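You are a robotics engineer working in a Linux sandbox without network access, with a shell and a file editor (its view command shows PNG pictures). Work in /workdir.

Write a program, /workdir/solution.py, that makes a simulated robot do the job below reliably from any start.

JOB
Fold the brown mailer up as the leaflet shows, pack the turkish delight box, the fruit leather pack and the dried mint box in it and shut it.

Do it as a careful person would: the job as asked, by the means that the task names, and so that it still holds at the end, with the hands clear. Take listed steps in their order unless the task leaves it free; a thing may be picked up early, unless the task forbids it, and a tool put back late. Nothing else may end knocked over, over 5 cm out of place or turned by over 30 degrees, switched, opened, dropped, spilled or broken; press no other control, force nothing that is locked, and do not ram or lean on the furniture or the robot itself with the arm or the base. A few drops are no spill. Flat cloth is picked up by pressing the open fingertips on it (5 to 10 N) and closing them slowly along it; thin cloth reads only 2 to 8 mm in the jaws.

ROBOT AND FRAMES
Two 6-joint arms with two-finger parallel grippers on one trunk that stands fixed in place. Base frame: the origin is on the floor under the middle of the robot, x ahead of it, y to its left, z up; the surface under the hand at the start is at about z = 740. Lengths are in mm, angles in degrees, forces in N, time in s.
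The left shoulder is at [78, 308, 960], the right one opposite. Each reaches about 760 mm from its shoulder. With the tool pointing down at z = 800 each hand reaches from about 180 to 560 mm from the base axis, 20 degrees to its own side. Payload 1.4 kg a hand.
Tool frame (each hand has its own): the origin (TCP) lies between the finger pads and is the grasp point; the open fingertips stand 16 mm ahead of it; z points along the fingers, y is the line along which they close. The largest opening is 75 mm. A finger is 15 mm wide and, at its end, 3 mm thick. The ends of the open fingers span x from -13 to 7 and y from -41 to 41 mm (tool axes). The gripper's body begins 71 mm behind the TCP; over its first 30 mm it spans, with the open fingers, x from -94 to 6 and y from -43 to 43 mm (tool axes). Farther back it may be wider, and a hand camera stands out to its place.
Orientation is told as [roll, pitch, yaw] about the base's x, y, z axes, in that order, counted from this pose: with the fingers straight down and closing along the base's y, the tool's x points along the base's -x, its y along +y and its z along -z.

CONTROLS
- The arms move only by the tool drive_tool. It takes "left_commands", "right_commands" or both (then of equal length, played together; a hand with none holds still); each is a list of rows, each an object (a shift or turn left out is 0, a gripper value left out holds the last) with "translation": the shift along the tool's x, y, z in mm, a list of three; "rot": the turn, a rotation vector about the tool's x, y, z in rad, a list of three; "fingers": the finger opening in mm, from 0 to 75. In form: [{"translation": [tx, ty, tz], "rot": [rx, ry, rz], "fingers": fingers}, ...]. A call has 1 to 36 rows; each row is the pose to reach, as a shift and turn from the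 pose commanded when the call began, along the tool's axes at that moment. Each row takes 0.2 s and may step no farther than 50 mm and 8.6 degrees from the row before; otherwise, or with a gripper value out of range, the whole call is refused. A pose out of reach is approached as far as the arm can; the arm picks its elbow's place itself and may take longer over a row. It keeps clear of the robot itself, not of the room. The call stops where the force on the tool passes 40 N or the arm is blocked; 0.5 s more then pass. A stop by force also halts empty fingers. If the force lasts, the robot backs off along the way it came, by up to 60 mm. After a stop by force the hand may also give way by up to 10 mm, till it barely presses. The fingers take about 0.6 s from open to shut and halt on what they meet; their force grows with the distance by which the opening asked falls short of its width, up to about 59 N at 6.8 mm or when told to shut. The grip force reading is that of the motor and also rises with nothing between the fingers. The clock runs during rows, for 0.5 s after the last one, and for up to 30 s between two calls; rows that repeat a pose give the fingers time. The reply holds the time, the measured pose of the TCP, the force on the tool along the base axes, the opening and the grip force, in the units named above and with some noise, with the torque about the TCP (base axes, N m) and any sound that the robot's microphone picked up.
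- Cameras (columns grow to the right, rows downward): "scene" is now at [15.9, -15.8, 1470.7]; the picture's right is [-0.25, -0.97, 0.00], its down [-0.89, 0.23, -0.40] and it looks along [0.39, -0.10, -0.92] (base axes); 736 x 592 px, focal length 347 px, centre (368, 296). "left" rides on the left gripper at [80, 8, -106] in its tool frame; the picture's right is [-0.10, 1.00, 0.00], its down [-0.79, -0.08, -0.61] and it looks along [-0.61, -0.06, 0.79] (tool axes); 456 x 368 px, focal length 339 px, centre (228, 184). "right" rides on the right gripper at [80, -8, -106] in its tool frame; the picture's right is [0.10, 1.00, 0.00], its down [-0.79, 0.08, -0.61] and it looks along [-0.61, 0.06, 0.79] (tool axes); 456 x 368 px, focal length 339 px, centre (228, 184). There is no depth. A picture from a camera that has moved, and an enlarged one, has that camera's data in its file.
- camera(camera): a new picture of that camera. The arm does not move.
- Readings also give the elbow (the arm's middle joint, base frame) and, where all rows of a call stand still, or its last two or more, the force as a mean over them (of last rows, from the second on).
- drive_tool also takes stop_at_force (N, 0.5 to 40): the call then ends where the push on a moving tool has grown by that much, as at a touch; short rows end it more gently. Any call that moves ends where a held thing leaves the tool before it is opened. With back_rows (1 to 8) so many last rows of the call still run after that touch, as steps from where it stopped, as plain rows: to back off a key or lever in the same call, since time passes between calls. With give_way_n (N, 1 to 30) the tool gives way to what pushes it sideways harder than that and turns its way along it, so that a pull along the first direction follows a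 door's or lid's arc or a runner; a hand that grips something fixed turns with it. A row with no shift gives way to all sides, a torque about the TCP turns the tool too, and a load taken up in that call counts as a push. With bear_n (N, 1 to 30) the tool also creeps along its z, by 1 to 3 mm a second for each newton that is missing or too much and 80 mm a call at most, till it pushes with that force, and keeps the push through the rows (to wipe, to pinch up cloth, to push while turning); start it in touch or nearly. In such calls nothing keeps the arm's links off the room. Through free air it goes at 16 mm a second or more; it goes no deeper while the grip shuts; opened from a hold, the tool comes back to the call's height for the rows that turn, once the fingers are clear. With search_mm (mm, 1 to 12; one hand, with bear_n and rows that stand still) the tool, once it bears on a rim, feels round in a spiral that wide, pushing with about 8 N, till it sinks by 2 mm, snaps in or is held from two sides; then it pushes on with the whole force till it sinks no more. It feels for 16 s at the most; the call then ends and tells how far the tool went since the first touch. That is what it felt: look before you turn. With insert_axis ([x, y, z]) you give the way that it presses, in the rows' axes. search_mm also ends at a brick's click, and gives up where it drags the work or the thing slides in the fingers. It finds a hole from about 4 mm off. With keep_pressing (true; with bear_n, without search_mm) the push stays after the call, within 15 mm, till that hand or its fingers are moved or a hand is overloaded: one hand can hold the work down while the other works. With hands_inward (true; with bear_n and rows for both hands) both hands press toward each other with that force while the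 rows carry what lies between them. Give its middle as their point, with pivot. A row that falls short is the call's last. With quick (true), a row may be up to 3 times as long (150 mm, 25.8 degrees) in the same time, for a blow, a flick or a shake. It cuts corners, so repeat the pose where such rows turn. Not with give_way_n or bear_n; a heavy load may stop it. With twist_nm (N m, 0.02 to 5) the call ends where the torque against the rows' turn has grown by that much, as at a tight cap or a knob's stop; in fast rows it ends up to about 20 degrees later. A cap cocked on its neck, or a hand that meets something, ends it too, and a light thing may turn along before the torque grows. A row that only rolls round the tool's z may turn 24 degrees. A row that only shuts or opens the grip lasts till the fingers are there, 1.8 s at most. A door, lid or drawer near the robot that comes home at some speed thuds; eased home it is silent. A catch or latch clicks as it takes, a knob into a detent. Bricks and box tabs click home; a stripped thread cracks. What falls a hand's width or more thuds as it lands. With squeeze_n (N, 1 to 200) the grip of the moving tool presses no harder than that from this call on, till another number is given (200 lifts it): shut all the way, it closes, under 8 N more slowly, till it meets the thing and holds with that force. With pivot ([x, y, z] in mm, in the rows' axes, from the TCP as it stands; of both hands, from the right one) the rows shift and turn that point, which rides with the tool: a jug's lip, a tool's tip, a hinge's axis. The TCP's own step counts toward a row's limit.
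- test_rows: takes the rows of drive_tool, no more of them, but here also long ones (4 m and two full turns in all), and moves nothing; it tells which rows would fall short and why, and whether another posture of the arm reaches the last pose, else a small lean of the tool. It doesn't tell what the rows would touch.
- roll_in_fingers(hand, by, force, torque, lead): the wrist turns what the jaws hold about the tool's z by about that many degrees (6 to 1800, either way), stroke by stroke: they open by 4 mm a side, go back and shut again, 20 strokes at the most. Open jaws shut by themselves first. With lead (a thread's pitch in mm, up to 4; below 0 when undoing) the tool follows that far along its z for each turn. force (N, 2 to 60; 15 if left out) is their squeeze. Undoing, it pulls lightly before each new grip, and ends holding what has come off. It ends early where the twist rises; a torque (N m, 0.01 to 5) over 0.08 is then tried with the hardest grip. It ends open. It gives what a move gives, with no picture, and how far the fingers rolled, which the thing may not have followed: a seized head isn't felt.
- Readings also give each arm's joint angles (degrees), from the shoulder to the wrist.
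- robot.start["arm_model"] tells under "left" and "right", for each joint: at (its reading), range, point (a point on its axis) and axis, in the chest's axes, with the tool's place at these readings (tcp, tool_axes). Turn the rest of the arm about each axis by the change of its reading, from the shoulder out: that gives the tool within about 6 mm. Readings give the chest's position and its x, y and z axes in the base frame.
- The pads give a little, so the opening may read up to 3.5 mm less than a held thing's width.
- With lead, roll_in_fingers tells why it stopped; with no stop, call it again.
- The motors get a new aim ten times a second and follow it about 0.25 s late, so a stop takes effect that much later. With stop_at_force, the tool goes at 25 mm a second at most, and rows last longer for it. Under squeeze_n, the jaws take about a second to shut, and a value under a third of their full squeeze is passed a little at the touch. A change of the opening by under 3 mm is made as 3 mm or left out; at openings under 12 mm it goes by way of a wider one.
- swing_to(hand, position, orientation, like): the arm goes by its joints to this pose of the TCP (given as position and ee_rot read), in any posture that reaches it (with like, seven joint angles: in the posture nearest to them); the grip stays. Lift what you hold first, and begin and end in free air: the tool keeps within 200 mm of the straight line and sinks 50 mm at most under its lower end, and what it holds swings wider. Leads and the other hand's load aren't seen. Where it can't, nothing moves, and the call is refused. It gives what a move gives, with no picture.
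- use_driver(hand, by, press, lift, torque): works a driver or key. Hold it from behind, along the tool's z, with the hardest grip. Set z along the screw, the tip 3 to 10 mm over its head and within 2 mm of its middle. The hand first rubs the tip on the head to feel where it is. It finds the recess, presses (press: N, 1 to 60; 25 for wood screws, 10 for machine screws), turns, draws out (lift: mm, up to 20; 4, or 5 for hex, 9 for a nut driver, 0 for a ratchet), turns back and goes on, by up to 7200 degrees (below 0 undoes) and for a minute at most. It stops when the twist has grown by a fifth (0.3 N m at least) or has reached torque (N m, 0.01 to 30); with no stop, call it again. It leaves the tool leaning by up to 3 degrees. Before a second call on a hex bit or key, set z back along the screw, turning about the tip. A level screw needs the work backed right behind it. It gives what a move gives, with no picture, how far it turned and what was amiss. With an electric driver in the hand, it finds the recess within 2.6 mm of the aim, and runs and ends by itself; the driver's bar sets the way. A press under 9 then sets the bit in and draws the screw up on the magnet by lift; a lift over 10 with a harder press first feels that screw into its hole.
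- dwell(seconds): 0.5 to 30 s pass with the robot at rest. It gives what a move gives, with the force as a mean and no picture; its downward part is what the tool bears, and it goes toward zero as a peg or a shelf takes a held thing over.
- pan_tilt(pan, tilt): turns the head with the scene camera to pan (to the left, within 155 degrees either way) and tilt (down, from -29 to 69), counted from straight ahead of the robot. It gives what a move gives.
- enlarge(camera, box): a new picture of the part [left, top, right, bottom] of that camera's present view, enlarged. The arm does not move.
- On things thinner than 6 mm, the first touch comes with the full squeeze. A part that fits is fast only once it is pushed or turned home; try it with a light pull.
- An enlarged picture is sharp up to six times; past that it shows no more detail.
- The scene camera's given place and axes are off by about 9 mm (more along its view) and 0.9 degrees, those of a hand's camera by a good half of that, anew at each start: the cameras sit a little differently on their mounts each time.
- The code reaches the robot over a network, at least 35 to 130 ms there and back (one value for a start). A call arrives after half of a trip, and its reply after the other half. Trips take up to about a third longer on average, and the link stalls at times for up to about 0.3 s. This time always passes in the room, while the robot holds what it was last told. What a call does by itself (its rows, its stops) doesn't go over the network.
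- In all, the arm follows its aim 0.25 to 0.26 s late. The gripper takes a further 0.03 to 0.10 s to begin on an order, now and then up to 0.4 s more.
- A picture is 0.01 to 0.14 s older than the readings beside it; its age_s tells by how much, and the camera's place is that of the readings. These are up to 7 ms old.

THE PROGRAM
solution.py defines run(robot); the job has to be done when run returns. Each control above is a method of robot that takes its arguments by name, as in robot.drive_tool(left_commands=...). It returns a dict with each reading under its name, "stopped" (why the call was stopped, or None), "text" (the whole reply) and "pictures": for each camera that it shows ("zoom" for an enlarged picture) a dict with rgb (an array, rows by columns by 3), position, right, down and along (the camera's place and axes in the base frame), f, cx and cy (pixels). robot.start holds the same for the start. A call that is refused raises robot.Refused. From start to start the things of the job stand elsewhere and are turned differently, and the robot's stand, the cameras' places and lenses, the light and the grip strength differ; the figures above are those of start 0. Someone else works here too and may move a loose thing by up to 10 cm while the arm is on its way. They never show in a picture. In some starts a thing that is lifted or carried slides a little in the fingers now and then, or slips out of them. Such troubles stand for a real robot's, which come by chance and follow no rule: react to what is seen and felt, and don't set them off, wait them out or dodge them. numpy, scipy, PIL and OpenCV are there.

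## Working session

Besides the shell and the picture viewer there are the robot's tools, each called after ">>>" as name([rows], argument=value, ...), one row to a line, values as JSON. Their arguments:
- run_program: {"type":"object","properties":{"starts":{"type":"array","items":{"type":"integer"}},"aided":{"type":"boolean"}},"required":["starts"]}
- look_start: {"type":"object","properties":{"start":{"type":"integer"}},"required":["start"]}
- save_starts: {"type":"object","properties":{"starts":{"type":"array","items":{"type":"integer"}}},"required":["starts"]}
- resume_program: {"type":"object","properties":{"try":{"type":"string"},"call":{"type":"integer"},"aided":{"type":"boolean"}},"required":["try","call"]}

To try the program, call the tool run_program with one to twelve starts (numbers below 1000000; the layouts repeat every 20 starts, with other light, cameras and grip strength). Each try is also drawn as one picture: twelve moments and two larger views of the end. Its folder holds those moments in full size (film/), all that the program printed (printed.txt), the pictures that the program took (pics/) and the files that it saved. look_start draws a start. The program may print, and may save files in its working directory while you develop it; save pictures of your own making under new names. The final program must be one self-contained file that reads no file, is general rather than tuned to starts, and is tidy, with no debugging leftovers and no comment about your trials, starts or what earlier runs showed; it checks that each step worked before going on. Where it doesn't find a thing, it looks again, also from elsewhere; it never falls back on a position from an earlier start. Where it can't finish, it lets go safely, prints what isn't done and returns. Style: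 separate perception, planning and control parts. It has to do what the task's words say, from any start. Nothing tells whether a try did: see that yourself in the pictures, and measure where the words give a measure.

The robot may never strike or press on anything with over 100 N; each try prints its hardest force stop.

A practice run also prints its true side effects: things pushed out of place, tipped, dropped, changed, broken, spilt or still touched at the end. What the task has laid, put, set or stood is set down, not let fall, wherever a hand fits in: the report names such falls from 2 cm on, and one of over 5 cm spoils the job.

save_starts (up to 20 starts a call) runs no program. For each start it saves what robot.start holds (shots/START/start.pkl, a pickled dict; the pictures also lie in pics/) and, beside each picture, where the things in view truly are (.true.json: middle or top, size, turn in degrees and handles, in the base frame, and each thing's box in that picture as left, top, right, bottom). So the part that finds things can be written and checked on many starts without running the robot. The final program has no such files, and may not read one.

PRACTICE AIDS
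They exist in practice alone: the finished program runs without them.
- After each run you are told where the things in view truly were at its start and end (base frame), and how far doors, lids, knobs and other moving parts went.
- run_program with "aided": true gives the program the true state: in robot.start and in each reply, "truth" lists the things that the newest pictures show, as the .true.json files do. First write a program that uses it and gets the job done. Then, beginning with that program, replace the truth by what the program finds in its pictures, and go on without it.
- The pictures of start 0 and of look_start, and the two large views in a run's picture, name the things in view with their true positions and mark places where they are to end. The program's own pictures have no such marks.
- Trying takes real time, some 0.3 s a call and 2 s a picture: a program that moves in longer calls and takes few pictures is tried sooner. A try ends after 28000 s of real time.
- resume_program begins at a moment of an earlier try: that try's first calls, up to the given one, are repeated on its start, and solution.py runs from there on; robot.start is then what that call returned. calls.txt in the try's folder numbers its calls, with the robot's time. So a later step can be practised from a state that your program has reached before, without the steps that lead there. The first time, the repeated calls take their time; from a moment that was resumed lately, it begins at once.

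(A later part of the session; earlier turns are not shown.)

```bash
cd /workdir && cat dev/f_fold.py
```

```text
def lean(M,hand,side=0,back=0,camera='out'):
    """tool leaning to its own side and toward the robot by so many degrees"""
    s=SIDE[hand]; z=vec(-s*np.tan(np.radians(side)),np.tan(np.radians(back)),-1)
    return M.tool(z,(s,0,0) if camera=='out' else (0,-1,0))
def hold(A,M,hand,u,v,rot,force=14):
    A.move({hand:[M.way((u,v,130),rot,0),M.way((u,v,15))]})
    A.move({hand:[M.way((u,v,3)),M.way((u,v,3),force=(0,0,-force))]},step=10)
def padway(M,rot,grip,out):
    """ways for the end of the finger that lies toward out"""
    y=M.R.T@rot[:,1]; off=y*np.sign(y@out)*grip/2
    return (lambda p,force=(0,0,0): M.way(np.array(p)-off,rot,grip,force)),off
def lift_edge(A,M,h,hinge,out,length,rot,deg=44,push=5,across=1.3,grip=40):
    hinge=vec(*hinge,0); out=vec(*out,0); P=hinge+out*(length+10); W,off=padway(M,rot,grip,out)
    A.move({h:[W(P+20*UP)]})
    A.move({h:[W(P+2*UP),W(P+2*UP,-2*UP)]},step=6)
    z=(M.inv(A.tip(h))+off)[2]; E=hinge+out*(length-2)+z*UP
    A.move({h:[W(E,-2*UP-out*2.5),W(E,-2.5*UP-out*push)]},step=6)
    at=M.inv(A.tip(h))+off; print('  edge z',z.round(1),at,'off',((at-hinge)@out-length).round(1))
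    hinge=hinge+out*((at-hinge)@out-length)+at[2]*UP
    e=lambda a: cos(a)*out+sin(a)*UP; n=lambda a: cos(a)*UP-sin(a)*out
    A.move({h:[W(hinge+length*e(a),-push*e(a)+n(a)*across*min(1,a/12)) for a in np.arange(0,deg+1,4)]},step=10)
    return lambda: A.move({h:[W(hinge+length*e(deg)),W(hinge+length*e(deg)+15*out+10*UP)]},step=15)
def drag(A,D,M,G,force=7):
    pts={'left':(-125,0),'right':(125,0)}
    A.move({h:[M.way((*pts[h],130),lean(M,h,10,0,'front'),0),M.way((*pts[h],15))] for h in HANDS})
    A.move({h:[M.way((*pts[h],3)),M.way((*pts[h],3),force=(0,0,-force))] for h in HANDS},step=10)
    y0=np.degrees(np.arctan2(M.R[1,0],M.R[0,0])); y1=np.degrees(np.arctan2(G.R[1,0],G.R[0,0]))
    Fs=[Frame(*(M.o+(G.o-M.o)*t)[:2],y0+(y1-y0)*t) for t in np.linspace(0,1,6)[1:]]
    def f(h):
        d=unit(G.P(*pts[h],0)-M.P(*pts[h],0)); return d*force*.4-force*UP
    A.move({h:[Way(F.P(*pts[h],3),lean(F,h,10,0,'front'),0,f(h)) for F in Fs] for h in HANDS},step=15)
    A.move({h:[G.way((*pts[h],3)),G.way((*pts[h],130))] for h in HANDS},step=20)
    return D.look('dragged',half=200)
def pincer(A,M,h,edge,out,rot,deg=45,squeeze=10,press=25,D=None):
    """rot: upright orientation, closing along out"""
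    edge=vec(*edge,0); out=vec(*out,0); axis=M.R@np.cross(out,UP); sg=np.sign((M.R.T@rot[:,1])@out)
    def W(p,which,a,grip,force=(0,0,0),share=1,half=37.5):
        R=turn(axis,a)@rot
        return M.way(np.array(p)-which*sg*half*(M.R.T@R[:,1]),R,grip,force,share*which*sg*half)
    P=edge+6*out
    A.move({h:[W(P+60*UP,1,-8,75),W(P+15*UP,1,-8,75)]})
    A.move({h:[W(P+2*UP,1,-8,75),W(P+2*UP,1,-8,75,-2*UP)]},step=6)
    at=lambda which: M.inv(A.tip(h)+which*sg*A.width(h)/2*A.pose(h)[1][:,1])
    z=at(1)[2]; P=edge-6*out+z*UP
    A.move({h:[W(P,1,-8,75,-2*UP-3*out)]},step=6); P=at(1); print('  pad at',P-edge,z.round(1))
    Q=P-75*out+3*UP
    A.move({h:[W(P,1,-2,75,-4*UP),W(Q,-1,-2,75,-press*UP,0)]},step=12); print('  tips',at(1),at(-1),M.R.T@A.push(h))
    if D: D.look('pressed',hands=[])
    A.move({h:[W(Q,-1,-2,55,-press*UP,0)]},rest=4,squeeze_n=squeeze); print('  width',A.width(h))
    path=[W(Q,-1,-2,55,-press*UP,1,36)]
    for a in np.arange(2,deg+1,4):
        path.append(W(Q,-1,a,55,-press*UP,1,36))
        if D:
            A.move({h:path},step=10); path=[]; D.look(a,hands=[]); print('  tips',at(1),at(-1),A.width(h),A.reading[h+'_gripper_force']); a<20 and A.robot.enlarge(camera=h,box=[100,100,380,324])
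    if path: A.move({h:path},step=10)
    A.move({h:[W(Q,-1,deg,75),W(Q+40*UP,-1,deg,75),W(Q+100*UP,-1,0,75)]},step=20,squeeze_n=200)
def swing(A,M,h,H,out,rot,until,holder=None,down=28,squeeze=4,limit=20,stride=9,D=None):
    H=vec(*H); out=vec(*out,0); along=np.cross(UP,out); e=lambda a: cos(a)*out+sin(a)*UP; n=lambda a: cos(a)*UP-sin(a)*out
    for k in range(40):
        p=M.inv(A.tip(h))-H; a=np.degrees(np.arctan2(p@UP,p@out)); a+=360*(a<-90); r=np.hypot(p@UP,p@out)
        f=M.R.T@A.push(h); t=np.clip(f@n(a),0,limit)
        if D and k%2==0: D.look(f'a={a:.0f} r={r:.0f} t={f@n(a):.1f} c={-f@e(a):.1f}',hands=[])
        if a>until-2 or t>=limit: break
        b=min(a+stride,until); F=(t+.4)*n(b)-(squeeze+.15*t)*e(b)
        paths={h:[M.way(H+r*e(b),rot(b),0,F)]}
        if holder: paths[holder]=[A.goal[holder]._replace(force=M.R@(-(F@out)*out-down*UP))]
        A.move(paths,step=25)
    return a,r
Grasp=namedtuple('Grasp','hand panel point slant flip')
def grasp_pose(M,g):
    R,_=M.place(g.panel); z=turn(UP,g.slant)@-PANELS[g.panel].out
    return M.on(g.panel,vec(*g.point,0)),R@tool_axes(z,g.flip*np.cross(UP,z))
def scoop(A,M,g,tau,depth,D=None,gap=46,clear=8,angles=None):
    """pinch a panel whose edge stands a little off the table, bending it to tau"""
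    h=g.hand; out=M.axes@PANELS[g.panel].out; N=M.bent(angles or {g.panel:tau}); tip,rot=grasp_pose(N,g); z=rot[:,2]
    e=cos(tau)*out+sin(tau)*UP; n=cos(tau)*UP-sin(tau)*out
    E=M.on(g.panel,vec(*g.point,0)+depth*PANELS[g.panel].out); T=E-depth*e-(1.5+clear)*n
    W=lambda p,grip,f=(0,0,0): Way(p+n*grip/2,rot,grip,vec(*f))
    short=max(0,(743-T[2])/e[2]); T=T+short*e
    A.move({h:[W(T-80*z,gap),W(T-28*z,gap)]}); miss=A.goal[h].tip-A.tip(h); print('  miss',miss,'short',short)
    A.move({h:[W(T-14*z+miss,gap),W(T+miss,gap,2*z*(short>0))]},step=7)
    if D: D.look('scoop',hands=[h]); D.side(h)
    T=T+miss+(clear+4)*n; tip=tip+short*e
    A.move({h:[W(T,gap-2*clear-8),W(T+(tip-T)*.1,10),W(T+(tip-T)*.3,0),W(tip,0,-4*UP)]},step=8,rest=2)
    return N,g._replace(point=vec(*g.point)+short*PANELS[g.panel].out[:2])
def let_go(A,g,M,rest,gap=30):
    """ease the panel back to about where it stays, open, and draw off"""
    N=M.bent(rest if isinstance(rest,dict) else {g.panel:rest}); carry(A,g,between(M,N,4),2); release(A,g.hand,gap)
def release(A,h,gap=30,off=None):
    tip,rot=A.pose(h); A.move({h:[Way(tip,rot,0),Way(tip,rot,gap),Way(tip,rot,gap),Way(tip+55*(-rot[:,2] if off is None else off),rot,gap)]},step=15,squeeze_n=200)
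def carry(A,g,states,down=5,step=20):
    A.move({g.hand:[Way(*grasp_pose(M,g),0,-down*UP) for M in states]},step=step)
def between(M,N,n=8):
    return [Mailer(M.origin+(N.origin-M.origin)*t,M.yaw+(N.yaw-M.yaw)*t,{k:M.angle(k)+(N.angle(k)-M.angle(k))*t for k in PANELS}) for t in np.arange(1,n+1)/n]
def held(A,h):
    if not .8<A.width(h)<5: raise Failure(f'{h} holds nothing {A.width(h)}')
def grab(A,M,g,gap=34,down=3):
    h=g.hand; tip,rot=grasp_pose(M,g); z=-M.place(g.panel)[0]@PANELS[g.panel].out if 'wall' in g.panel else rot[:,2]
    A.move({h:[Way(tip-75*z,rot,gap),Way(tip-45*z,rot,gap)]},squeeze_n=200); miss=A.goal[h].tip-A.tip(h)
    A.move({h:[Way(tip+miss,rot,gap),Way(tip+miss,rot,0),Way(tip+miss,rot,0,-down*UP)]},step=15,rest=1); held(A,h)
def away(A,h,M,z=150):
    s=SIDE[h]; p=M.inv(A.goal[h].tip); A.move({h:[Way(M.at(p[0],p[1],max(p[2],z))),Way(vec(330,-s*300,930),M.tool((0,0,-1),(0,-1,0)))]})
def raised(M,z): return Mailer(M.origin+z*UP,M.yaw,M.angles)
def both(A,gs,states,downs,step=20):
    A.move({g.hand:[Way(*grasp_pose(M,g),0,-d*UP) for M in states] for g,d in zip(gs,downs)},step=step)
def overfold(A,M,g,to,force,squeeze,hold=5,D=None):
    """the tool keeps its lean and the panel pivots in a light grip"""
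    h=g.hand; rot=A.goal[h].rot; a0=M.angle(g.panel); W=lambda a,f: Way(grasp_pose(M.bent({g.panel:a}),g)[0],rot,0,-f*UP)
    A.move({h:[W(a0,force[0])]},step=10); A.move({h:[A.goal[h]]},rest=2,squeeze_n=squeeze)
    A.move({h:[W(a,f) for a,f in zip(np.linspace(a0,to,5),np.linspace(*force,5))]},step=8)
    A.robot.dwell(seconds=hold)
    if D: D.look('over',hands=[h])
    A.move({h:[W((a0+to)/2,force[0]*.6),W(a0,4)]},step=10)
def chain(h,t1,t2): return {h+' outer wall':t1,h+' wall top':t2,h+' inner wall':t2}
def park(A,h,M):
    s=SIDE[h]; tip,rot=A.goal[h][:2]; p=M.inv(tip)
    A.move({h:[Way(M.at(p[0],p[1],max(p[2],150)),rot),Way(vec(330,-s*290,910),tool_axes((0,0,-1),(-1,0,0)))]})
def anchor(A,M,h,u,slant):
    s=SIDE[h]; g=Grasp(h,'front wall',(s*u,-100),s*slant,-s); grab(A,M,g,down=8); return g
def front_ear(A,D,M,h,to=143):
    s=SIDE[h]; n=h+' front ear'; g=Grasp(h,n,(s*122,-97),-s*80,s); N=M.bent({n:8,'front wall':88})
    grab(A,N,g); N2=N.bent({n:to}); carry(A,g,between(N,N2,10),1); A.robot.dwell(seconds=6); D.look(n,hands=[h])
    let_go(A,g,N2,85,24)
def back_ear(A,D,M,an,h,to=120):
    s=SIDE[h]; n=h+' back ear'; g=Grasp(h,n,(s*120,85),-s*17,s)
    carry(A,an,[raised(M,58)],-1)
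    N,g=scoop(A,raised(M,34),g,55,22,gap=64,clear=14)
    N=raised(N,-34); both(A,[an,g],[N],[5,3])
    N2=N.bent({n:to}); carry(A,g,between(N,N2,6),4); A.robot.dwell(seconds=6); D.look(n,hands=[h])
    let_go(A,g,N2,72,24)
def side_wall(A,D,M,an,h,t1=86,t2=60):
    s=SIDE[h]; g=Grasp(h,h+' inner wall',(s*205,0),-s*15,s)
    carry(A,an,[raised(M,58)],-1)
    N,g=scoop(A,raised(M,50),g,55,22,gap=64,clear=14,angles=chain(h,5,25))
    N=raised(N,-50); both(A,[an,g],[N],[5,3]); release(A,an.hand); park(A,an.hand,M); D.look('side',hands=[h])
    for a,b in ((5,t2),(t1,(120-t1)/2)):
        N2=N.bent(chain(h,a,b)); carry(A,g,between(N,N2,6),3); N=N2; A.robot.dwell(seconds=4); D.look((a,b),hands=[h])
    let_go(A,g,N,chain(h,.63*(t1-12),.6*(t2-12)),24)
def upright(M,h,out=0,back=0):
    s=SIDE[h]; return M.tool(cos(back)*vec(-s*sin(out),0,-cos(out))+vec(0,sin(back),0),(0,-1,0))
def press_flat(A,D,M,h,u0,v,high,inner,low,side,down,hold=5):
    s=SIDE[h]; R=upright(M,h); W=lambda u,z,f=(0,0,0): M.way((s*(u0+u),v,z),R,0,f)
    A.move({h:[W(55,120),W(55,high)]})
    A.move({h:[W(25,high),W(0,high,(-s*side,0,0)),W(-inner,high,(-s*side*.9,0,-down*.5))]},step=15); D.look('in',hands=[h])
    A.move({h:[W(-inner,low,(-s*side*.3,0,-down))]},step=8); A.robot.dwell(seconds=hold); D.look('flat',hands=[h])
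    A.move({h:[W(-inner,high,(-s*side*.5,0,0)),W(-inner+15,high+15),W(15,80),W(15,130)]},step=20)
def outer_wall(A,D,M,an,h,v=-25):
    s=SIDE[h]; R=upright(M,h,40); W=lambda u,z,f=(0,0,0),R=R: M.way((s*u,v,z),R,0,f)
    carry(A,an,[raised(M,58)],-1)
    A.move({h:[W(270,130),W(230,22),W(160,20)]}); D.look('under',hands=[h])
    e=lambda a: vec(s*cos(a),0,sin(a)); n=lambda a: vec(-s*sin(a),0,cos(a)); H=vec(s*93.4,v,1.5)
    f=lambda a: .2*np.radians(.365*a+7.6)/.055*n(a)
    A.move({h:[W(145,22,f(30))],an.hand:[Way(*grasp_pose(M,an),0,-8*UP)]},step=12); D.look('down',hands=[h])
    S=np.arange(40,93,7.5)
    A.move({h:[M.way(H+52*e(a)-4.5*n(a),upright(M,h,40-(a-40)*.4),0,f(a)) for a in S],an.hand:[Way(*grasp_pose(M,an),0,-8*UP-M.axes@f(a)*vec(.5,.5,0)) for a in S]},step=15)
    A.robot.dwell(seconds=5); D.look('up',hands=[h])
    A.move({h:[M.way(H+52*e(55)-4.5*n(55),R,0),W(175,45),W(230,120)],an.hand:[Way(*grasp_pose(M,an),0,-8*UP)]},step=20)
def pin(A,M,h,u,v,R,force=6):
    z=M.axes.T@R[:,2]; P=vec(u,v,3)
    A.move({h:[M.way(P-130*z,R,0),M.way(P-20*z)]}); A.move({h:[M.way(P),M.way(P,force=(0,0,-force))]},step=10)
    return lambda: A.move({h:[M.way(P),M.way(P-130*z)]})
def back_wall(A,D,M,to=86):
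    n='left back ear'; g=Grasp('left',n,(-122,92),-9,-1)
    unpin=pin(A,M,'right',25,0,upright(M,'right',12,12))
    grab(A,M,g); N=M.bent({n:90}); carry(A,g,[N],3); N2=N.bent({'back wall':68}); carry(A,g,between(N,N2,6),4); A.robot.dwell(seconds=5); D.look('back 1',hands=['left'])
    let_go(A,g,N2,{'back wall':35,n:M.angle(n)},30); M=D.look('free',hands=[])
    g=Grasp('left',n,(-122,92),-45,-1); grab(A,M.bent({n:max(80,M.angle(n))}),g); unpin(); A.move({'right':[M.way((200,-30,190),upright(M,'right',30,28))]})
    N=M.bent({n:90}); carry(A,g,[N],3); N2=N.bent({'back wall':to}); carry(A,g,between(N,N2,6),6)
    return g,N2
def straddle(M,h,t1,r,tilt,grip,force=(0,0,0),back=28,v=0,off=0):
    """outer fingertip on the outer wall, r from its foot, the tool tilted outward from the wall"""
    s=SIDE[h]; e=lambda a: vec(s*cos(a),0,sin(a)); n=lambda a: vec(-s*sin(a),0,cos(a)); a=t1-tilt
    return M.way(vec(s*93.4,v,1.5)+r*e(t1)-(1.5+off)*n(t1)+grip/2*n(a),M.tool(-cos(back)*e(a)+vec(0,sin(back),0),(0,-1,0)),grip,force)
def roll_over(A,D,M,h):
    s=SIDE[h]; t=M.angle(h+' outer wall'); n=lambda a: vec(-s*sin(a),0,cos(a)); W=lambda *a,**k: straddle(M,h,*a,**k)
    P=W(t,50,25,54,off=8); z=M.axes@vec(s*cos(t-10),0,sin(t-10))
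    A.move({h:[P._replace(tip=P.tip+90*z+30*UP),P._replace(tip=P.tip+45*z)]}); D.look('near',hands=[h])
    A.move({h:[P,W(t,50,25,50)]},step=12); D.look('on',hands=[h]); D.side(h)
    A.move({h:[W(a,50,25,50,2*(a-t)/40*n(a)) for a in np.linspace(t,90,6)]},step=12); D.look('up',hands=[h]); D.side(h)
    A.move({h:[W(90,42,12,45,2*n(90)),W(90,34,4,34,2*n(90))]},step=8); D.look('down',hands=[h]); D.side(h)
    A.move({h:[W(90,30,0,22,n(90)),W(90,30,0,16)]},step=8,rest=1); D.look('ten',hands=[h]); D.side(h)
    A.move({h:[W(90,30,0,0,off=-5)]},step=8,rest=3); D.look('shut',hands=[h]); D.side(h)
PALM=vec(6,0,-87)
def outer_wall2(A,D,M,h,v=-25,lift=45):
    s=SIDE[h]; o=OTHER[h]; R=upright(M,h,40); W=lambda u,z,f=(0,0,0),R=R: M.way((s*u,v,z),R,0,f); G=A.goal[o]._replace(aside=0.)
    A.move({o:[G._replace(tip=G.tip+lift*UP,force=UP)]},step=15)
    A.move({h:[W(270,130),W(230,22),W(160,20)]}); D.look('under',hands=[h])
    e=lambda a: vec(s*cos(a),0,sin(a)); n=lambda a: vec(-s*sin(a),0,cos(a)); H=vec(s*93.4,v,1.5)
    f=lambda a: .2*np.radians(.365*a+7.6)/.055*n(a)
    A.move({h:[W(145,22,f(30))],o:[G._replace(force=-8*UP)]},step=12); D.look('down',hands=[h])
    S=np.arange(40,93,7.5)
    A.move({h:[M.way(H+52*e(a)-4.5*n(a),upright(M,h,40-(a-40)*.4),0,f(a)) for a in S],o:[G._replace(force=-8*UP-M.axes@f(a)*vec(.5,.5,0)) for a in S]},step=15)
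    A.robot.dwell(seconds=5); D.look('up',hands=[h])
    A.move({h:[M.way(H+52*e(55)-4.5*n(55),R,0),W(175,45),W(230,120)],o:[G._replace(force=-8*UP)]},step=20)
def soft(A,paths,**k):
    try: A.move(paths,**k)
    except Failure:
        if 'left the tool' not in A.reading['stopped']: raise
        A.move(paths,**k)
def roll_over(A,D,M,h,t):
    s=SIDE[h]; n=lambda a: vec(-s*sin(a),0,cos(a)); W=lambda *a,back=40,**k: straddle(M,h,*a,back=back,v=32,**k)
    P=W(t,50,25,54,off=8); z=M.axes@vec(s*cos(t-10),0,sin(t-10))
    A.move({h:[P._replace(tip=P.tip+90*z+30*UP),P._replace(tip=P.tip+45*z)]})
    A.move({h:[P,W(t,50,25,50)]},step=12); D.look('on',hands=[h])
    A.move({h:[W(a,50,25,50,1.2*(a-t)/40*n(a)) for a in np.linspace(t,90,6)]},step=12); D.look('up',hands=[h])
    A.move({h:[W(90,42,12,45,n(90),back=44),W(90,32,2,38,n(90),back=50)]},step=8); D.look('down',hands=[h])
    soft(A,{h:[W(90,32,0,10,back=50),W(90,32,0,10,back=50)._replace(grip=0)]},step=8,rest=8); D.look('shut',hands=[h])
def latch(A,D,M,h):
    def L(t):
        D.note(A.robot.enlarge(camera='scene',box=[250,200,500,400])); M=D.frame()
        print(t,[round(M.angle(h+' '+k),1) for k in ('outer wall','wall top','inner wall')],A.width(h),A.force(h),'palm',M.inv(A.tip(h)+A.pose(h)[1]@PALM),A.push(h)[2].round())
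    tip,rot=A.pose(h)
< truncated lines 213-280 >
...(-s*sin(35),0,-cos(35)),(s,0,0))
    W=lambda v,z,grip=70: M.way(H+vec(s*5,v+grip/2,z),R,grip)
    A.move({h:[M.way((s*220,-20,200),R,70),M.way((s*200,H[1]+60,H[2]+90),R,70),W(25,85),W(25,32)]})
    for p in ((-25,28),(-48,10),(-46,-10),(-28,-28)): A.move({h:[W(*p)]},step=12); D.look(p,hands=[h],P=(0,20,120),half=150)
    soft(A,{h:[M.way(H+vec(s*5,-3,-28),R,0)]},step=8,rest=3,squeeze_n=200); A.robot.dwell(seconds=5); D.look('flat',hands=[h],P=(0,20,120),half=150)
    A.move({h:[M.way(H+vec(s*5,-3,-28),R,20),M.way(H+vec(s*5,-15,-10),R,60),M.way(H+vec(s*5,-15,50),R,70),M.way((s*220,-20,220),R,70)]},step=20)
def wing_way(M,h,du,dv,grip,z=128,el=35,force=(0,0,0)):
    """front finger du outside the wing's crease and dv behind the lid"""
    s=SIDE[h]; v=M.local(M.on('lid',vec(0,185,0)))[1]
    return M.way((s*(81.7+du),v+dv+grip/2,z),M.tool((-s*cos(el),0,-sin(el)),(0,0,1)),grip,force)
def fold_wings(A,D,M,hands):
    def go(*P,**k): A.move({h:[wing_way(M,h,*p) for p in P] for h in hands},**k)
    go((130,0,64,190),(90,24,64,150),(26,24,64))
    for p in ((26,-8),(20,-28),(-10,-32),(-28,-28)): go((*p,64),step=12); D.look(p,hands=hands,P=(0,20,120),half=170)
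    soft(A,{h:[wing_way(M,h,-28,-2,0)] for h in hands},step=8,rest=3,squeeze_n=200); A.robot.dwell(seconds=4); D.look('flat',hands=hands,P=(0,20,120),half=170)
def leave_wing(A,M,h):
    A.move({h:[wing_way(M,h,-28,-12,20),wing_way(M,h,-15,-36,64),wing_way(M,h,40,-40,64,150),wing_way(M,h,110,-40,64,190)]},step=15)
def crease_flap(A,D,M,h='left',lid=-60,to=143):
    s=SIDE[h]; g=Grasp(h,'tuck flap',(s*30,270),-s*38,s); tip,rot=grasp_pose(M,g); out=M.place(g.panel)[0]@PANELS[g.panel].out
    A.move({h:A.swing(h,Way(tip+55*out-20*rot[:,2],rot,50))},squeeze_n=200); miss=A.goal[h].tip-A.tip(h)
    A.move({h:[Way(tip+miss,rot,50),Way(tip+miss,rot,0)]},step=15,rest=2); held(A,h); D.look('pinched',hands=[h],P=(0,60,120),half=150)
    S=lambda a: M.bent({'tuck flap':a,'lid':lid*min(1,a/110)}); W=lambda a: Way(*grasp_pose(S(a),g),0,-(2+6*min(1,a/110))*UP)
    for seg in ((15,30,45),(60,75,90),(105,120,135,to)):
        A.move({h:[W(a) for a in seg]},step=20); D.look(seg[-1],hands=[h],P=(0,60,120),half=150)
    A.robot.dwell(seconds=5); D.look('held',hands=[h],P=(0,60,120),half=150)
    N=M.bent({'tuck flap':82,'lid':-5}); carry(A,g,between(S(to),N,6),2); D.look('back',hands=[h],P=(0,60,120),half=150); release(A,h,30)
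def wing_way(M,h,du,dv,grip,v=180,el=35,force=(0,0,0)):
    """front finger du outside the wing's crease and dv behind the lid"""
    s=SIDE[h]; R,_=M.place('lid')
    return Way(M.on('lid',vec(s*(81.7+du),v,-dv-grip/2)),R@tool_axes((-s*cos(el),-sin(el),0),(0,1,0)),grip,R@vec(*force))
def fold_wings(A,D,M,hands):
    def go(*P,**k): A.move({h:[wing_way(M,h,*p) for p in P] for h in hands},**k)
    A.move({h:A.swing(h,wing_way(M,h,110,10,64,250)) for h in hands}); go((80,24,64,200),(28,24,64))
    for p in ((28,-8),(20,-28),(-10,-32),(-28,-28)): go((*p,64),step=12); D.look(p,hands=hands,P=(0,20,120),half=170)
    soft(A,{h:[wing_way(M,h,-28,-2,0)] for h in hands},step=8,rest=3,squeeze_n=200); A.robot.dwell(seconds=4); D.look('flat',hands=hands,P=(0,20,120),half=170)
def leave_wing(A,M,h):
    A.move({h:[wing_way(M,h,-28,-12,20),wing_way(M,h,-15,-36,64),wing_way(M,h,40,-40,64,200),wing_way(M,h,110,-40,64,240)]},step=15)
def fold_wings(A,D,M,hands):
    def go(*P,**k): A.move({h:[wing_way(M,h,*p) for p in P] for h in hands},**k)
    A.move({h:A.swing(h,wing_way(M,h,110,10,64,250)) for h in hands}); go((80,24,64,200),(36,24,64))
    for p in ((36,-5),(30,-25),(12,-38),(-12,-38),(-30,-28)): go((*p,64),step=12); D.look(p,hands=hands,P=(0,20,120),half=170)
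    soft(A,{h:[wing_way(M,h,-30,-2,0)] for h in hands},step=8,rest=3,squeeze_n=200); A.robot.dwell(seconds=4); D.look('flat',hands=hands,P=(0,20,120),half=170)
def wing_way(M,h,du,front,rear,v=178,el=35,force=(0,0,0)):
    """fingers du outside the wing's crease, so far before and behind the lid"""
    s=SIDE[h]; R,_=M.place('lid')
    return Way(M.on('lid',vec(s*(81.7+du),v,(front-rear)/2)),R@tool_axes((-s*cos(el),-sin(el),0),(0,1,0)),front+rear,R@vec(s*force[0],*force[1:]))
def fold_wings(A,D,M):
    L=lambda t: D.look(t,hands=[],P=(0,20,120),half=170)
    G={h:Grasp(h,h+' lid wing',(SIDE[h]*114,185),SIDE[h]*20,SIDE[h]) for h in HANDS}; W=lambda h,a,back=0,grip=0,f=0: (lambda t,r: Way(t-back*r[:,2],r,grip,-f*UP))(*grasp_pose(M.bent({h+' lid wing':a}),G[h]))
    A.move({h:A.swing(h,W(h,0,70,50)._replace(tip=W(h,0,70).tip+60*UP),W(h,0,45,50)) for h in HANDS},squeeze_n=200); miss={h:A.goal[h].tip-A.tip(h) for h in HANDS}
    A.move({h:[W(h,0,0,g)._replace(tip=W(h,0).tip+miss[h]) for g in (50,0)] for h in HANDS},step=15,rest=2); print([A.width(h) for h in HANDS]); L('pinched')
    A.move({h:[W(h,a,f=2) for a in range(15,91,15)] for h in HANDS},step=20); A.robot.dwell(seconds=4); L('bent')
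    A.move({h:[W(h,70),W(h,50),W(h,50,0,30),W(h,50,0,30),W(h,45,50,30)] for h in HANDS},step=20); L('free')
    def go(*P,**k): A.move({h:[wing_way(M,h,*p) for p in P] for h in HANDS},**k)
    A.move({h:A.swing(h,wing_way(M,h,85,15,30)) for h in HANDS}); go((36,8,30))
    for p in ((28,26,16),(8,36,10),(-12,36,6),(-28,26,4)): go(p,step=12); L(p)
    soft(A,{h:[wing_way(M,h,-28,3,-3)] for h in HANDS},step=8,rest=3,squeeze_n=200); A.robot.dwell(seconds=4); L('flat'); print([A.width(h) for h in HANDS])
    go((-26,20,4),(-10,40,10),(30,40,20),(80,40,20,200),step=15); L('free')
def flap_way(M,h,dl,front,rear,side=30,force=(0,0,0)):
    """fingertips dl beyond the flap's crease, so far before and behind the lid"""
    s=SIDE[h]; R,_=M.place('lid')
    return Way(M.on('lid',vec(s*15,231.8+dl,(front-rear)/2)),R@tool_axes((-s*sin(side),-cos(side),0),(s,0,0)),front+rear,R@vec(*force))
def flatten_flap(A,D,M,h='left'):
    L=lambda t: D.look(t,hands=[h],P=(0,20,120),half=170)
    def go(*P,**k): A.move({h:[flap_way(M,h,*p) for p in P]},**k)
    A.move({h:A.swing(h,flap_way(M,h,60,42,28))}); go((25,42,28)); L('over')
    for p in ((0,43,20),(-18,40,10),(-32,26,5)): go(p,step=12); L(p)
    soft(A,{h:[flap_way(M,h,-32,3,-3)]},step=8,rest=3,squeeze_n=200)
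    A.move({h:[flap_way(M.bent({'lid':a}),h,-32,3,-3,force=(0,-2,1.5*(a>0))) for a in (-8,4,16)]},step=12); A.robot.dwell(seconds=5); L('flat')
    M=M.bent({'lid':2}); go((-32,3,-3))
    go((-30,20,4),(-10,40,10),(30,40,20),(60,40,20),step=15); L('free')
def corner_way(M,h,lid,flap,d=36,lift=0,wider=0,push=0,u=0,side=20):
    """the fingertips on the lid and on the flap, d from the corner between them"""
    s=SIDE[h]; N=M.bent({'lid':lid,'tuck flap':flap})
    a,b=N.on('lid',vec(s*u,231.8-d,-1.5)),N.on('tuck flap',vec(s*u,231.8+d,-1.5)); out=M.axes[:,0]*s
    z=unit(np.cross(M.axes[:,0],a-b)); z*=-np.sign(z[2]); n=N.place('lid')[0][:,2]
    return Way((a+b)/2-lift*z,tool_axes(cos(side)*z-sin(side)*out,out),np.linalg.norm(a-b)+wider,push*n)
def close_lid(A,D,M,h='left'):
    L=lambda t: D.look(t,hands=[h],P=(0,20,100),half=170); W=lambda *a,**k: corner_way(M,h,*a,u=20,**k)
    P=W(28,100,lift=45,wider=26); A.move({h:A.swing(h,P._replace(tip=P.tip+M.axes@vec(0,38,35)))}); L('over')
    A.move({h:[W(15,100,lift=12,wider=24)._replace(rot=P.rot)]},step=15); L('near')
    A.move({h:[W(28,100,wider=8,push=1.5)]},step=12); L('on')
    A.move({h:[W(38,108,push=2),W(48,113,push=2.5)]},step=10); L(48)
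    for a in (57,63,70): A.move({h:[W(a,113,push=3)]},step=8); L(a)
def fold_wings(A,D,M):
    L=lambda t: D.look(t,hands=[],P=(0,20,120),half=170)
    G={h:Grasp(h,h+' lid wing',(SIDE[h]*114,185),SIDE[h]*20,SIDE[h]) for h in HANDS}; W=lambda h,a,back=0,grip=0,f=0: (lambda t,r: Way(t-back*r[:,2],r,grip,-f*UP))(*grasp_pose(M.bent({h+' lid wing':a}),G[h]))
    A.move({h:A.swing(h,W(h,0,70,50)._replace(tip=W(h,0,70).tip+50*UP),W(h,0,45,50)) for h in HANDS},squeeze_n=200); miss={h:A.goal[h].tip-A.tip(h) for h in HANDS}
    A.move({h:[W(h,0,0,g)._replace(tip=W(h,0).tip+miss[h]) for g in (50,0)]+[W(h,0,f=3)] for h in HANDS},step=15,rest=2); print([A.width(h) for h in HANDS]); L('pinched')
    for h in HANDS:
        o=OTHER[h]; K=A.goal[o]; inward=-SIDE[h]*M.axes[:,0]
        A.move({h:[W(h,a,f=2) for a in range(15,91,15)]},step=20); A.robot.dwell(seconds=3); L('bent')
        A.move({h:[W(h,70),W(h,50),W(h,50,0,30),W(h,50,0,30),W(h,45,50,30)]},step=20)
        A.move({h:A.swing(h,wing_way(M,h,85,15,30))+[wing_way(M,h,36,8,30)]})
        for *p,f in ((28,26,16,0),(8,36,10,2.5),(-12,36,6,4),(-28,26,4,3)):
            A.move({h:[wing_way(M,h,*p,force=(-f,0,0))],o:[K._replace(force=K.force-f*inward)]},step=12); L(p)
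        soft(A,{h:[wing_way(M,h,-28,3,-3)],o:[K]},step=8,rest=3); A.move({h:[wing_way(M,h,-28,3,-3,force=(0,-3,0))]}); L('flat'); print(A.width(h))
    def go(a,*P,**k): A.move({h:[wing_way(M.bent({'lid':a}),h,*p)._replace(force=-3*UP*(p[1]<4)) for p in P] for h in HANDS},**k)
    for a in (18,34,50): go(a,(-28,3,-3),step=12)
    A.robot.dwell(seconds=5); L('tilted'); go(24,(-28,3,-3),step=12)
    go(24,(-26,20,4),(-10,40,10),(30,40,20),(80,40,20,200),step=15); L('free')
def close_lid(A,D,M,h='left'):
    L=lambda t: D.look(t,hands=[h],P=(0,20,100),half=170); W=lambda *a,f=0,**k: corner_way(M,h,*a,u=25,**k)._replace(force=-f*UP); t=M.angle('lid')
    A.move({h:A.swing(h,W(t,104,lift=70,wider=12),W(t,104,lift=35,wider=12))}); L('over')
    A.move({h:[W(t,104,wider=4)]},step=12); L('on')
    A.move({h:[W(t+10,110,f=2.5),W(48,113,f=3)]},step=10); L(48)
    for a in (57,63,70): A.move({h:[W(a,113,f=3)]},step=8); L(a)
    o=OTHER[h]; s=SIDE[o]; R=M.tool((-s*.5,0,-1),(s,0,0)); P=lambda a,up=0,f=0,l=205: Way(M.bent({'lid':a}).on('lid',vec(s*48,l,-2-up)),R,0,-f*UP)
    A.move({o:A.swing(o,P(70,70),P(70,25))}); A.move({o:[P(70),P(70,f=3.5)]},step=8); L('second')
    A.move({h:[W(70,113,wider=22),W(70,113,wider=22,lift=60),W(70,113,wider=22,lift=80)._replace(tip=M.at(-170,-80,190))]},step=15); L('first off')
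    for a,f in ((80,4),(90,5),(90,12)): A.move({o:[P(a,f=f)]},step=6,rest=2); D.look((a,f),hands=[o],P=(0,20,100),half=170)
    A.robot.dwell(seconds=4); A.move({o:[P(90,f=3),P(90,10),P(90,25),P(90,70)]},step=6); L('end')
def close_lid(A,D,M,h='left'):
    L=lambda t: D.look(t,hands=[h],P=(0,20,100),half=170); W=lambda *a,f=0,**k: corner_way(M,h,*a,u=5,**k)._replace(force=-f*UP); t=M.angle('lid'); s=SIDE[h]
    A.move({h:A.swing(h,W(t,104,lift=70,wider=12),W(t,104,lift=35,wider=12))}); L('over')
    A.move({h:[W(t,104,wider=4)]},step=12); L('on')
    A.move({h:[W(t+10,110,f=2.5),W(48,113,f=3)]},step=10); L(48)
    for a in (56,61,66): A.move({h:[W(a,113,f=3)]},step=8); L(a)
    def P(a,back,grip,f,up=0):
        R=turn(M.axes[:,0],back)@M.tool((-s*sin(20),0,-cos(20)),(s,0,0)); y=R[:,1]*np.sign(R[:,1]@M.axes[:,1])
        return Way(M.bent({'lid':a}).on('lid',vec(s*5,231.8-36,-1.5))-grip/2*y+up*UP,R,grip,-f*UP)
    A.move({h:[P(67,20,50,3),P(70,5,58,3)]},step=8); L('flap off')
    for a,f in ((80,4),(90,5),(90,12)): A.move({h:[P(a,0,60,f)]},step=6,rest=2); L((a,f))
    A.robot.dwell(seconds=4); A.move({h:[P(90,0,60,3),P(90,0,60,0,10),P(90,0,60,0,25),P(90,0,60,0,80)]},step=6); L('end')
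def crease_flap(A,D,M,h='left',lid=-60,to=143):
    s=SIDE[h]; g=Grasp(h,'tuck flap',(s*30,270),-s*38,s); tip,rot=grasp_pose(M,g); out=M.place(g.panel)[0]@PANELS[g.panel].out
    A.move({h:A.swing(h,Way(tip+55*out-20*rot[:,2],rot,50))},squeeze_n=200); miss=A.goal[h].tip-A.tip(h)
    A.move({h:[Way(tip+miss,rot,50),Way(tip+miss,rot,0)]},step=15,rest=2); held(A,h)
    S=lambda a: M.bent({'tuck flap':a,'lid':lid*min(1,a/110)}); W=lambda a: Way(*grasp_pose(S(a),g),0,-(2+6*min(1,a/110))*UP)
    A.move({h:[W(a) for a in np.linspace(15,to,9)]},step=20); A.robot.dwell(seconds=5); D.look('held',hands=[h],P=(0,60,120),half=150)
    N=M.bent({'tuck flap':72,'lid':14}); carry(A,g,between(S(to),M.bent({'tuck flap':80,'lid':-10}),6)+[N],2); A.robot.dwell(seconds=3); D.look('back',hands=[h],P=(0,60,120),half=150)
    carry(A,g,[M.bent({'tuck flap':78,'lid':2})],1); release(A,h,30)
def crease_wings(A,D,M):
    L=lambda t: D.look(t,hands=[],P=(0,20,120),half=170)
    G={h:Grasp(h,h+' lid wing',(SIDE[h]*114,185),SIDE[h]*20,SIDE[h]) for h in HANDS}; W=lambda h,a,back=0,grip=0,f=0: (lambda t,r: Way(t-back*r[:,2],r,grip,-f*UP))(*grasp_pose(M.bent({h+' lid wing':a}),G[h]))
    A.move({h:A.swing(h,W(h,0,70,50)._replace(tip=W(h,0,70).tip+50*UP),W(h,0,45,50)) for h in HANDS},squeeze_n=200); miss={h:A.goal[h].tip-A.tip(h) for h in HANDS}
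    A.move({h:[W(h,0,0,g)._replace(tip=W(h,0).tip+miss[h]) for g in (50,0)] for h in HANDS},step=15,rest=2); print([A.width(h) for h in HANDS])
    A.move({h:[W(h,a,f=3) for a in range(15,91,15)] for h in HANDS},step=20); A.robot.dwell(seconds=4); L('bent')
    A.move({h:[W(h,70),W(h,50),W(h,50,0,30),W(h,50,0,30),W(h,45,50,30)] for h in HANDS},step=20)
def tuck_wings(A,D,M,to=56,bent=100):
    L=lambda t: D.look(t,P=(0,20,120),half=170); t0=M.angle('lid')
    def W(h,lid,wing,off=0,down=0):
        s=SIDE[h]; N=M.bent({'lid':lid,h+' lid wing':wing}); n=N.place(h+' lid wing')[0][:,2]
        return Way(N.on(h+' lid wing',vec(s*(81.7+33),197,-2-off)),M.tool((-s*cos(25),0,-sin(25)),(0,-1,0)),0,(off==0)*n*max(0,wing-50)*.11-down*UP)
    A.move({h:A.swing(h,W(h,t0,60,70),W(h,t0,50,20)) for h in HANDS}); L('near')
    A.move({h:[W(h,t0,52),W(h,t0,68),W(h,t0+5,84,0,1),W(h,t0+10,bent,0,2)] for h in HANDS},step=10); L('in')
    for a in (30,45,to): A.move({h:[W(h,a,bent,0,2)] for h in HANDS},step=10); L(a)
    A.robot.dwell(seconds=4)
    A.move({h:[W(h,to,90,.1,1),W(h,to,90,20),W(h,to,90,70)] for h in HANDS},step=10); L('free')
def stand_by(A,M,*hands):
    paths={}
    for h in hands:
        s=SIDE[h]; tip,rot=A.goal[h][:2]; p=M.local(tip); a=Way(M.at(s*max(s*p[0],150),min(p[1],-50),max(p[2],130)),rot)
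        keep=A.goal[h]; A.goal[h]=a._replace(grip=keep.grip); paths[h]=[a]+A.swing(h,Way(M.at(s*235,-20,170),M.tool((-s*.7,0,-1),(0,-1,0)))); A.goal[h]=keep
    A.move(paths)
def tuck_wings(A,D,M,to=56,bent=99):
    L=lambda t: D.look(t,P=(0,20,120),half=170); t0=M.angle('lid')
    def W(h,lid,wing,rear=0,off=0,f=0,drive=0,el=32,yaw=20):
        s=SIDE[h]; N=M.bent({'lid':lid,h+' lid wing':wing}); R=N.place('lid')[0]
        z=vec(-s*cos(yaw)*cos(el),-sin(el),sin(yaw)*cos(el)); y=vec(s*sin(yaw),0,cos(yaw)); rot=R@tool_axes(z,np.cross(z,y)*np.sign(np.cross(z,y)[1]))
        a=N.on(h+' lid wing',vec(s*(81.7+32),194,-1.5)); grip=((a-N.on('lid',vec(0,194,-1.5-rear)))@R[:,2])/cos(yaw)
        return Way(a-grip/2*R@y-off*rot[:,2],rot,grip,R@vec(-s*f,-1.5*drive,drive))
    A.move({h:A.swing(h,W(h,t0,45,14,70),W(h,t0,45,14,20)) for h in HANDS}); L('near')
    A.move({h:[W(h,t0,50,12),W(h,t0,68,8,f=.7),W(h,t0,84,4,f=1.5),W(h,t0+3,bent,f=2.5,drive=.3)] for h in HANDS},step=10); L('in')
    for a in (30,45,to): A.move({h:[W(h,a,bent,f=2.5,drive=.7+a/60)] for h in HANDS},step=10); L(a)
    A.robot.dwell(seconds=4)
    A.move({h:[W(h,to,85,drive=1.5),W(h,to,85,3,15),W(h,to,85,8,30),W(h,to,85,8,80)] for h in HANDS},step=8); L('free')
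```

```bash
cd /workdir && sed -n 205,285p dev/f_fold.py; cat dev/x.py; cat dev/fake.py; cat z.sh; ls pics tmp | head -60
```

```text
    A.move({h:[W(a,50,25,50,1.2*(a-t)/40*n(a)) for a in np.linspace(t,90,6)]},step=12); D.look('up',hands=[h])
    A.move({h:[W(90,42,12,45,n(90),back=44),W(90,32,2,38,n(90),back=50)]},step=8); D.look('down',hands=[h])
    soft(A,{h:[W(90,32,0,10,back=50),W(90,32,0,10,back=50)._replace(grip=0)]},step=8,rest=8); D.look('shut',hands=[h])
def latch(A,D,M,h):
    def L(t):
        D.note(A.robot.enlarge(camera='scene',box=[250,200,500,400])); M=D.frame()
        print(t,[round(M.angle(h+' '+k),1) for k in ('outer wall','wall top','inner wall')],A.width(h),A.force(h),'palm',M.inv(A.tip(h)+A.pose(h)[1]@PALM),A.push(h)[2].round())
    tip,rot=A.pose(h)
    A.move({h:[Way(tip,rot,13),Way(tip-7*UP,rot,13,-8*UP,PALM)]},step=5,rest=2); L('open')
    A.move({h:[Way(A.tip(h),rot,13,-14*UP,PALM)]},step=10,rest=1); L(14)
    A.move({h:[Way(A.tip(h),rot,0,-14*UP,PALM)]},rest=5,squeeze_n=3); L('light')
    for f in (24,30,34,35,36,36):
        A.move({h:[Way(A.tip(h)-UP,A.pose(h)[1],0,-f*UP,PALM)]},step=10,rest=6); L(f)
        if 'click' in A.reading['text']: break
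    A.move({h:[Way(A.tip(h)+5*UP,A.pose(h)[1],0,-8*UP)]},step=15); L('off')
def chain(h,t1,t3): return {h+' outer wall':t1,h+' wall top':2+.1*t3,h+' inner wall':t3}
def raise_side(A,D,M,g):
    h=g.hand; o=OTHER[h]; s=SIDE[h]; G=A.goal[o]._replace(aside=0.); t0,t3=M.angle(h+' outer wall'),M.angle(h+' inner wall')
    n=lambda a: M.axes@vec(-s*sin(a),0,cos(a))
    def go(S):
        A.move({h:[Way(*grasp_pose(M.bent(chain(h,a,b)),g),0,f*n(a)) for a,b,f in S],o:[G._replace(force=-8*UP-f*n(a)) for a,b,f in S]},step=20)
    go([(a,t3+(8-t3)*(a-t0)/(90-t0),.8+1.6*a/90) for a in np.linspace(t0,90,8)[1:]]); A.robot.dwell(seconds=5); D.look('raised')
    go([(a,b,f) for a,b,f in zip(np.linspace(90,45,5),np.linspace(8,72,5),np.linspace(2,0,5))]); A.robot.dwell(seconds=3); D.look('bent')
    go([(48,42,0)]); release(A,h,24)
def roll_over(A,D,M,h,t):
    s=SIDE[h]; n=lambda a: vec(-s*sin(a),0,cos(a)); W=lambda *a,back=40,**k: straddle(M,h,*a,back=back,v=32,**k)
    P=W(t,100,0,60,off=62); z=M.axes@vec(s*cos(t-10),0,sin(t-10))
    A.move({h:[P._replace(tip=P.tip+60*UP),P]})
    A.move({h:[W(t,92,10,60,off=25),W(t,70,20,56,off=10)]},step=12); D.look('swept',hands=[h])
    A.move({h:[W(t,50,25,54,off=5),W(t,50,25,50)]},step=12); D.look('on',hands=[h])
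    A.move({h:[W(a,50,25,50,1.2*(a-t)/40*n(a)) for a in np.linspace(t,90,6)]},step=12); D.look('up',hands=[h])
    A.move({h:[W(90,42,12,45,n(90),back=44),W(90,32,2,38,n(90),back=50)]},step=8); D.look('down',hands=[h])
    soft(A,{h:[W(90,32,0,10,back=50),W(90,32,0,10,back=50)._replace(grip=0)]},step=8,rest=8); D.look('shut',hands=[h])
def roll_over(A,D,M,h,t):
    s=SIDE[h]; n=lambda a: vec(-s*sin(a),0,cos(a)); W=lambda *a,back=30,**k: straddle(M,h,*a,back=back,v=32,**k)
    H=vec(s*(93.4+72*cos(t)),32,1.5+72*sin(t))
    def inner(du,dz,el,grip=66,back=34): return M.way(H+vec(s*du,0,dz)-grip/2*n(el),M.tool(-cos(back)*vec(s*cos(el),0,sin(el))+vec(0,sin(back),0),(0,-1,0)),grip)
    A.move({h:[inner(30,100,50),inner(25,48,50)]})
    A.move({h:[inner(-10,42,38),W(t+8,50,t+8-30,54,off=3)]},step=12); D.look('on',hands=[h])
    A.move({h:[W(a,50,min(25,a-30),50,1.5*(a-t)/40*n(a),back=30+10*(a-t)/(90-t)) for a in np.linspace(t+12,90,6)]},step=12); D.look('up',hands=[h])
    A.move({h:[W(90,42,12,45,n(90),back=44),W(90,32,2,38,n(90),back=50)]},step=8); D.look('down',hands=[h])
    soft(A,{h:[W(90,32,0,10,back=50),W(90,32,0,10,back=50)._replace(grip=0)]},step=8,rest=8); D.look('shut',hands=[h])
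def item_grasp(h,c,yaw):
    best=None
    for flip in (0,180):
        e=vec(cos(yaw+flip),sin(yaw+flip),0)
        for lean in sorted(range(-44,45,2),key=abs):
            rot=tool_axes(-cos(lean)*UP+sin(lean)*e,e); m=min(joint_margin(h,vec(c[0],c[1],z),rot) for z in (743,800))
            if m>6:
                if best is None or abs(lean)-min(m,30)*.2<best[0]: best=(abs(lean)-min(m,30)*.2,rot,yaw+flip)
                break
    return best[1:]
def pack(A,D,M,name,floor,h='left'):
    t=D.T[name]; c=vec(*t['centre']); L,Wd,H=t['size']; rot,yaw=item_grasp(h,c,t['yaw']); low=max(5,H-14)
    P=vec(c[0],c[1],740+low); z=rot[:,2]
    A.move({h:[Way(P+110*UP,rot,75),Way(P+40*UP,rot,75)]}); miss=A.goal[h].tip-A.tip(h)
    A.move({h:[Way(P+miss,rot,75)]},step=15); A.move({h:[Way(P+miss,rot,0)]},rest=5,squeeze_n=14); w=A.width(h); print(name,'width',w,'miss',miss,A.tip(h)-P)
    R=turn(UP,M.yaw+180-yaw)@rot; Q=M.at(0,2,floor+low)
    A.move({h:[Way(P+105*UP,rot,0),Way(M.at(0,-5,110),R,0),Way(M.at(0,2,max(floor+low+20,85)),R,0)]}); miss=(A.goal[h].tip-A.tip(h))*vec(1,1,0)
    A.move({h:[Way(Q+miss+15*UP,R,0)]},step=15); A.move({h:[Way(Q+miss,R,0,-3*UP)]},step=6,rest=1); D.look('in',hands=[h]); D.side(h)
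    A.move({h:[Way(Q+miss,R,w+9),Way(Q+miss,R,w+9),Way(M.at(0,0,110)+miss,R,w+9)]},step=20,squeeze_n=200)
    return floor+H
def pack(A,D,M,name,floor,h='left'):
    t=D.T[name]; c=vec(*t['centre']); L,Wd,H=t['size']; rot,yaw=item_grasp(h,c,t['yaw']); low=H-12
    P=vec(c[0],c[1],740+low); z=rot[:,2]
    R=turn(M.axes[:,0],12)@turn(UP,M.yaw+180-yaw)@rot; via=Way(M.at(-240,-15,120),R,0)
    A.move({h:[Way(P+110*UP,rot,75),Way(P+40*UP,rot,75)]}); miss=A.goal[h].tip-A.tip(h)
    A.move({h:[Way(P+miss,rot,75)]},step=15); A.move({h:[Way(P+miss,rot,0)]},rest=5,squeeze_n=12); w=A.width(h); print(name,'width',w,'miss',miss,A.tip(h)-P)
    Q=M.at(0,6,floor+low+5)
    A.move({h:[Way(P+105*UP,rot,0),via,Way(M.at(0,-15,110),R,0),Way(M.at(0,-6,max(floor+low+25,85)),R,0)]}); miss=(A.goal[h].tip-A.tip(h))*vec(1,1,0)
    A.move({h:[Way(Q+miss+15*UP,R,0)]},step=15); A.move({h:[Way(Q+miss,R,0,-3*UP)]},step=6,rest=1); D.look('in',hands=[h])
    A.goal[h]=A.goal[h]._replace(grip=w+7)
    A.move({h:[Way(Q+miss,R,w+7),Way(Q+miss,R,w+7),Way(Q+miss,R,w+7),Way(M.at(0,-12,115)+miss,R,w+7),via._replace(grip=75)]},step=20)
    return floor+H
def fold_flap(A,D,M,h='left'):
    s=SIDE[h]; H=M.inv(M.on('tuck flap',vec(0,231.8,0))); R=M.tool((-s*sin(35),0,-cos(35)),(s,0,0))
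    W=lambda v,z,grip=70: M.way(H+vec(s*5,v+grip/2,z),R,grip)
    A.move({h:[M.way((s*220,-20,200),R,70),M.way((s*200,H[1]+60,H[2]+90),R,70),W(25,85),W(25,32)]})
    for p in ((-25,28),(-48,10),(-46,-10),(-28,-28)): A.move({h:[W(*p)]},step=12); D.look(p,hands=[h],P=(0,20,120),half=150)
    soft(A,{h:[M.way(H+vec(s*5,-3,-28),R,0)]},step=8,rest=3,squeeze_n=200); A.robot.dwell(seconds=5); D.look('flat',hands=[h],P=(0,20,120),half=150)
    A.move({h:[M.way(H+vec(s*5,-3,-28),R,20),M.way(H+vec(s*5,-15,-10),R,60),M.way(H+vec(s*5,-15,50),R,70),M.way((s*220,-20,220),R,70)]},step=20)
def run(robot):
    A=DevArms(robot); D=Aid(robot,A); D.note(robot.camera(camera='scene')); M=D.frame().bent({'back wall':90,'lid':3,'front wall':90})
    D.show=lambda n: 'lid' in n or 'tuck' in n
    tuck_wings(A,D,M)
"""dry run of solution.py: reach, arm-arm gap (on commanded poses), plate and table clearance"""
import sys,pickle,copy
exec(open('/workdir/dev/geo.py').read())
src=open('/workdir/solution.py').read(); G={}
exec(compile(src,'solution.py','exec'),G)
X0=[float(a) for a in sys.argv[1:4]]+[eval(a) for a in sys.argv[4:5]]
st=pickle.load(open('/workdir/shots/7/start.pkl','rb'))
import warnings; warnings.simplefilter('ignore')
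class Robot:
    start=st
    class Refused(Exception): pass
    def drive_tool(s,**k): return dict(st)
    def dwell(s,**k): return dict(st)
    camera=enlarge=pan_tilt=dwell
class FakeArms(G['Arms']):
    n=0; extra=None
    def __init__(s,r):
        super().__init__(r)
        if 'STATES' in G:
            import base64; s.aim,g,s.drift,s.extra=list(pickle.loads(base64.b64decode(G['STATES'])).values())[0]; s.goal={h:G['Way'](*w) for h,w in g.items()}
    def pose(s,h):
        if h in getattr(s,'goal',{}): w=s.goal[h]; return w.tip,G['reachable'](h,w.tip,w.rot)
        return super().pose(h)
    def push(s,h): return s.goal[h].force
    def width(s,h): return max(2,s.goal[h].grip) if h in s.goal else 75
    def after(s,ends): pass
    def move(s,paths,step=35,rest=0,**o):
        aims={h:s._aims(h,s._steps(h,p,step)) for h,p in paths.items()}; n=max(len(a) for a in aims.values()); worst=(1e9,); pl=(1e9,); tb=(1e9,)
        for i in sorted(set(list(range(0,n,3))+[n-1])):
            cur={h:(aims[h][min(i,len(aims[h])-1)] if h in aims else (*s.aim[h],s.goal[h])) for h in HANDS}
            P={h:parts(h,c[0],c[1],c[2].grip) for h,c in cur.items()}
            g=gap(P['left'],P['right'])
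            if len(g)>1: worst=min(worst,(g[0]-(20 if 'fore' in g or 'j4' in g else 0),*g[1:],i))
            for h in aims:
                for k,Q in P[h].items():
                    if k!='fore': pl=min(pl,(np.hypot(np.maximum(Q[:,0]-150,0),np.maximum(abs(Q[:,2]-885)-15,0)).min(),h,k,i))
                w=cur[h][2]
                for k,Q in parts(h,w.tip,G['reachable'](h,w.tip,w.rot),w.grip).items():
                    if k!='fing': tb=min(tb,(Q[:,2].min()-740,h,k,i))
        s.n+=1; f=sys._getframe(1); msg=[]
        if worst[0]<25: msg.append(f'ARMS {worst[0]:.0f} {worst[1:]}/{n}')
        if pl[0]<25: msg.append(f'PLATE {pl[0]:.0f} {pl[1:]}/{n}')
        if tb[0]<12: msg.append(f'TABLE {tb[0]:.0f} {tb[1:]}/{n}')
        for h,a in aims.items():
            le=max(np.degrees(np.linalg.norm(rotvec(w.rot.T@G['reachable'](h,w.tip,w.rot)))) for _,_,w,_ in a)
            if le>1: msg.append(f'{h} leans {le:.0f}')
        if msg: print(f'move {s.n} {f.f_code.co_name}:{f.f_lineno}',*msg)
        return super().move(paths,step,rest,**o)
class FakeAid:
    def __init__(s,r,a): s.M=G['Frame'](*X0); s.new={}; s.T={t['name']:t for t in __import__('json').load(open('/workdir/shots/7/pics/000_scene.true.json'))['things']}
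    def frame(s): return s.M
    def note(s,r): pass
    def look(s,*a,**k): return s.M
    def side(s,h): pass
G['DevArms']=FakeArms; G['Aid']=FakeAid; G['print']=lambda *a,**k:None
G['run'](Robot()); print('dry run done')
#!/bin/bash
# z.sh [run number] [cols] [scale] [sed selection]
d=$(ls -d runs/${1:-}* | tail -1)
python3 dev/mont.py tmp/a.png ${2:-3} ${3:-0.6} $(ls $d/pics/*zoom.png | sed -n "${4:-p}")
pics:

tmp:
a.png
b.png
geo.py
m0.png
m1.png
m2.png
m3.png
m4.png
t.py
t1.py
t2.py
t3.py
t4.py
```

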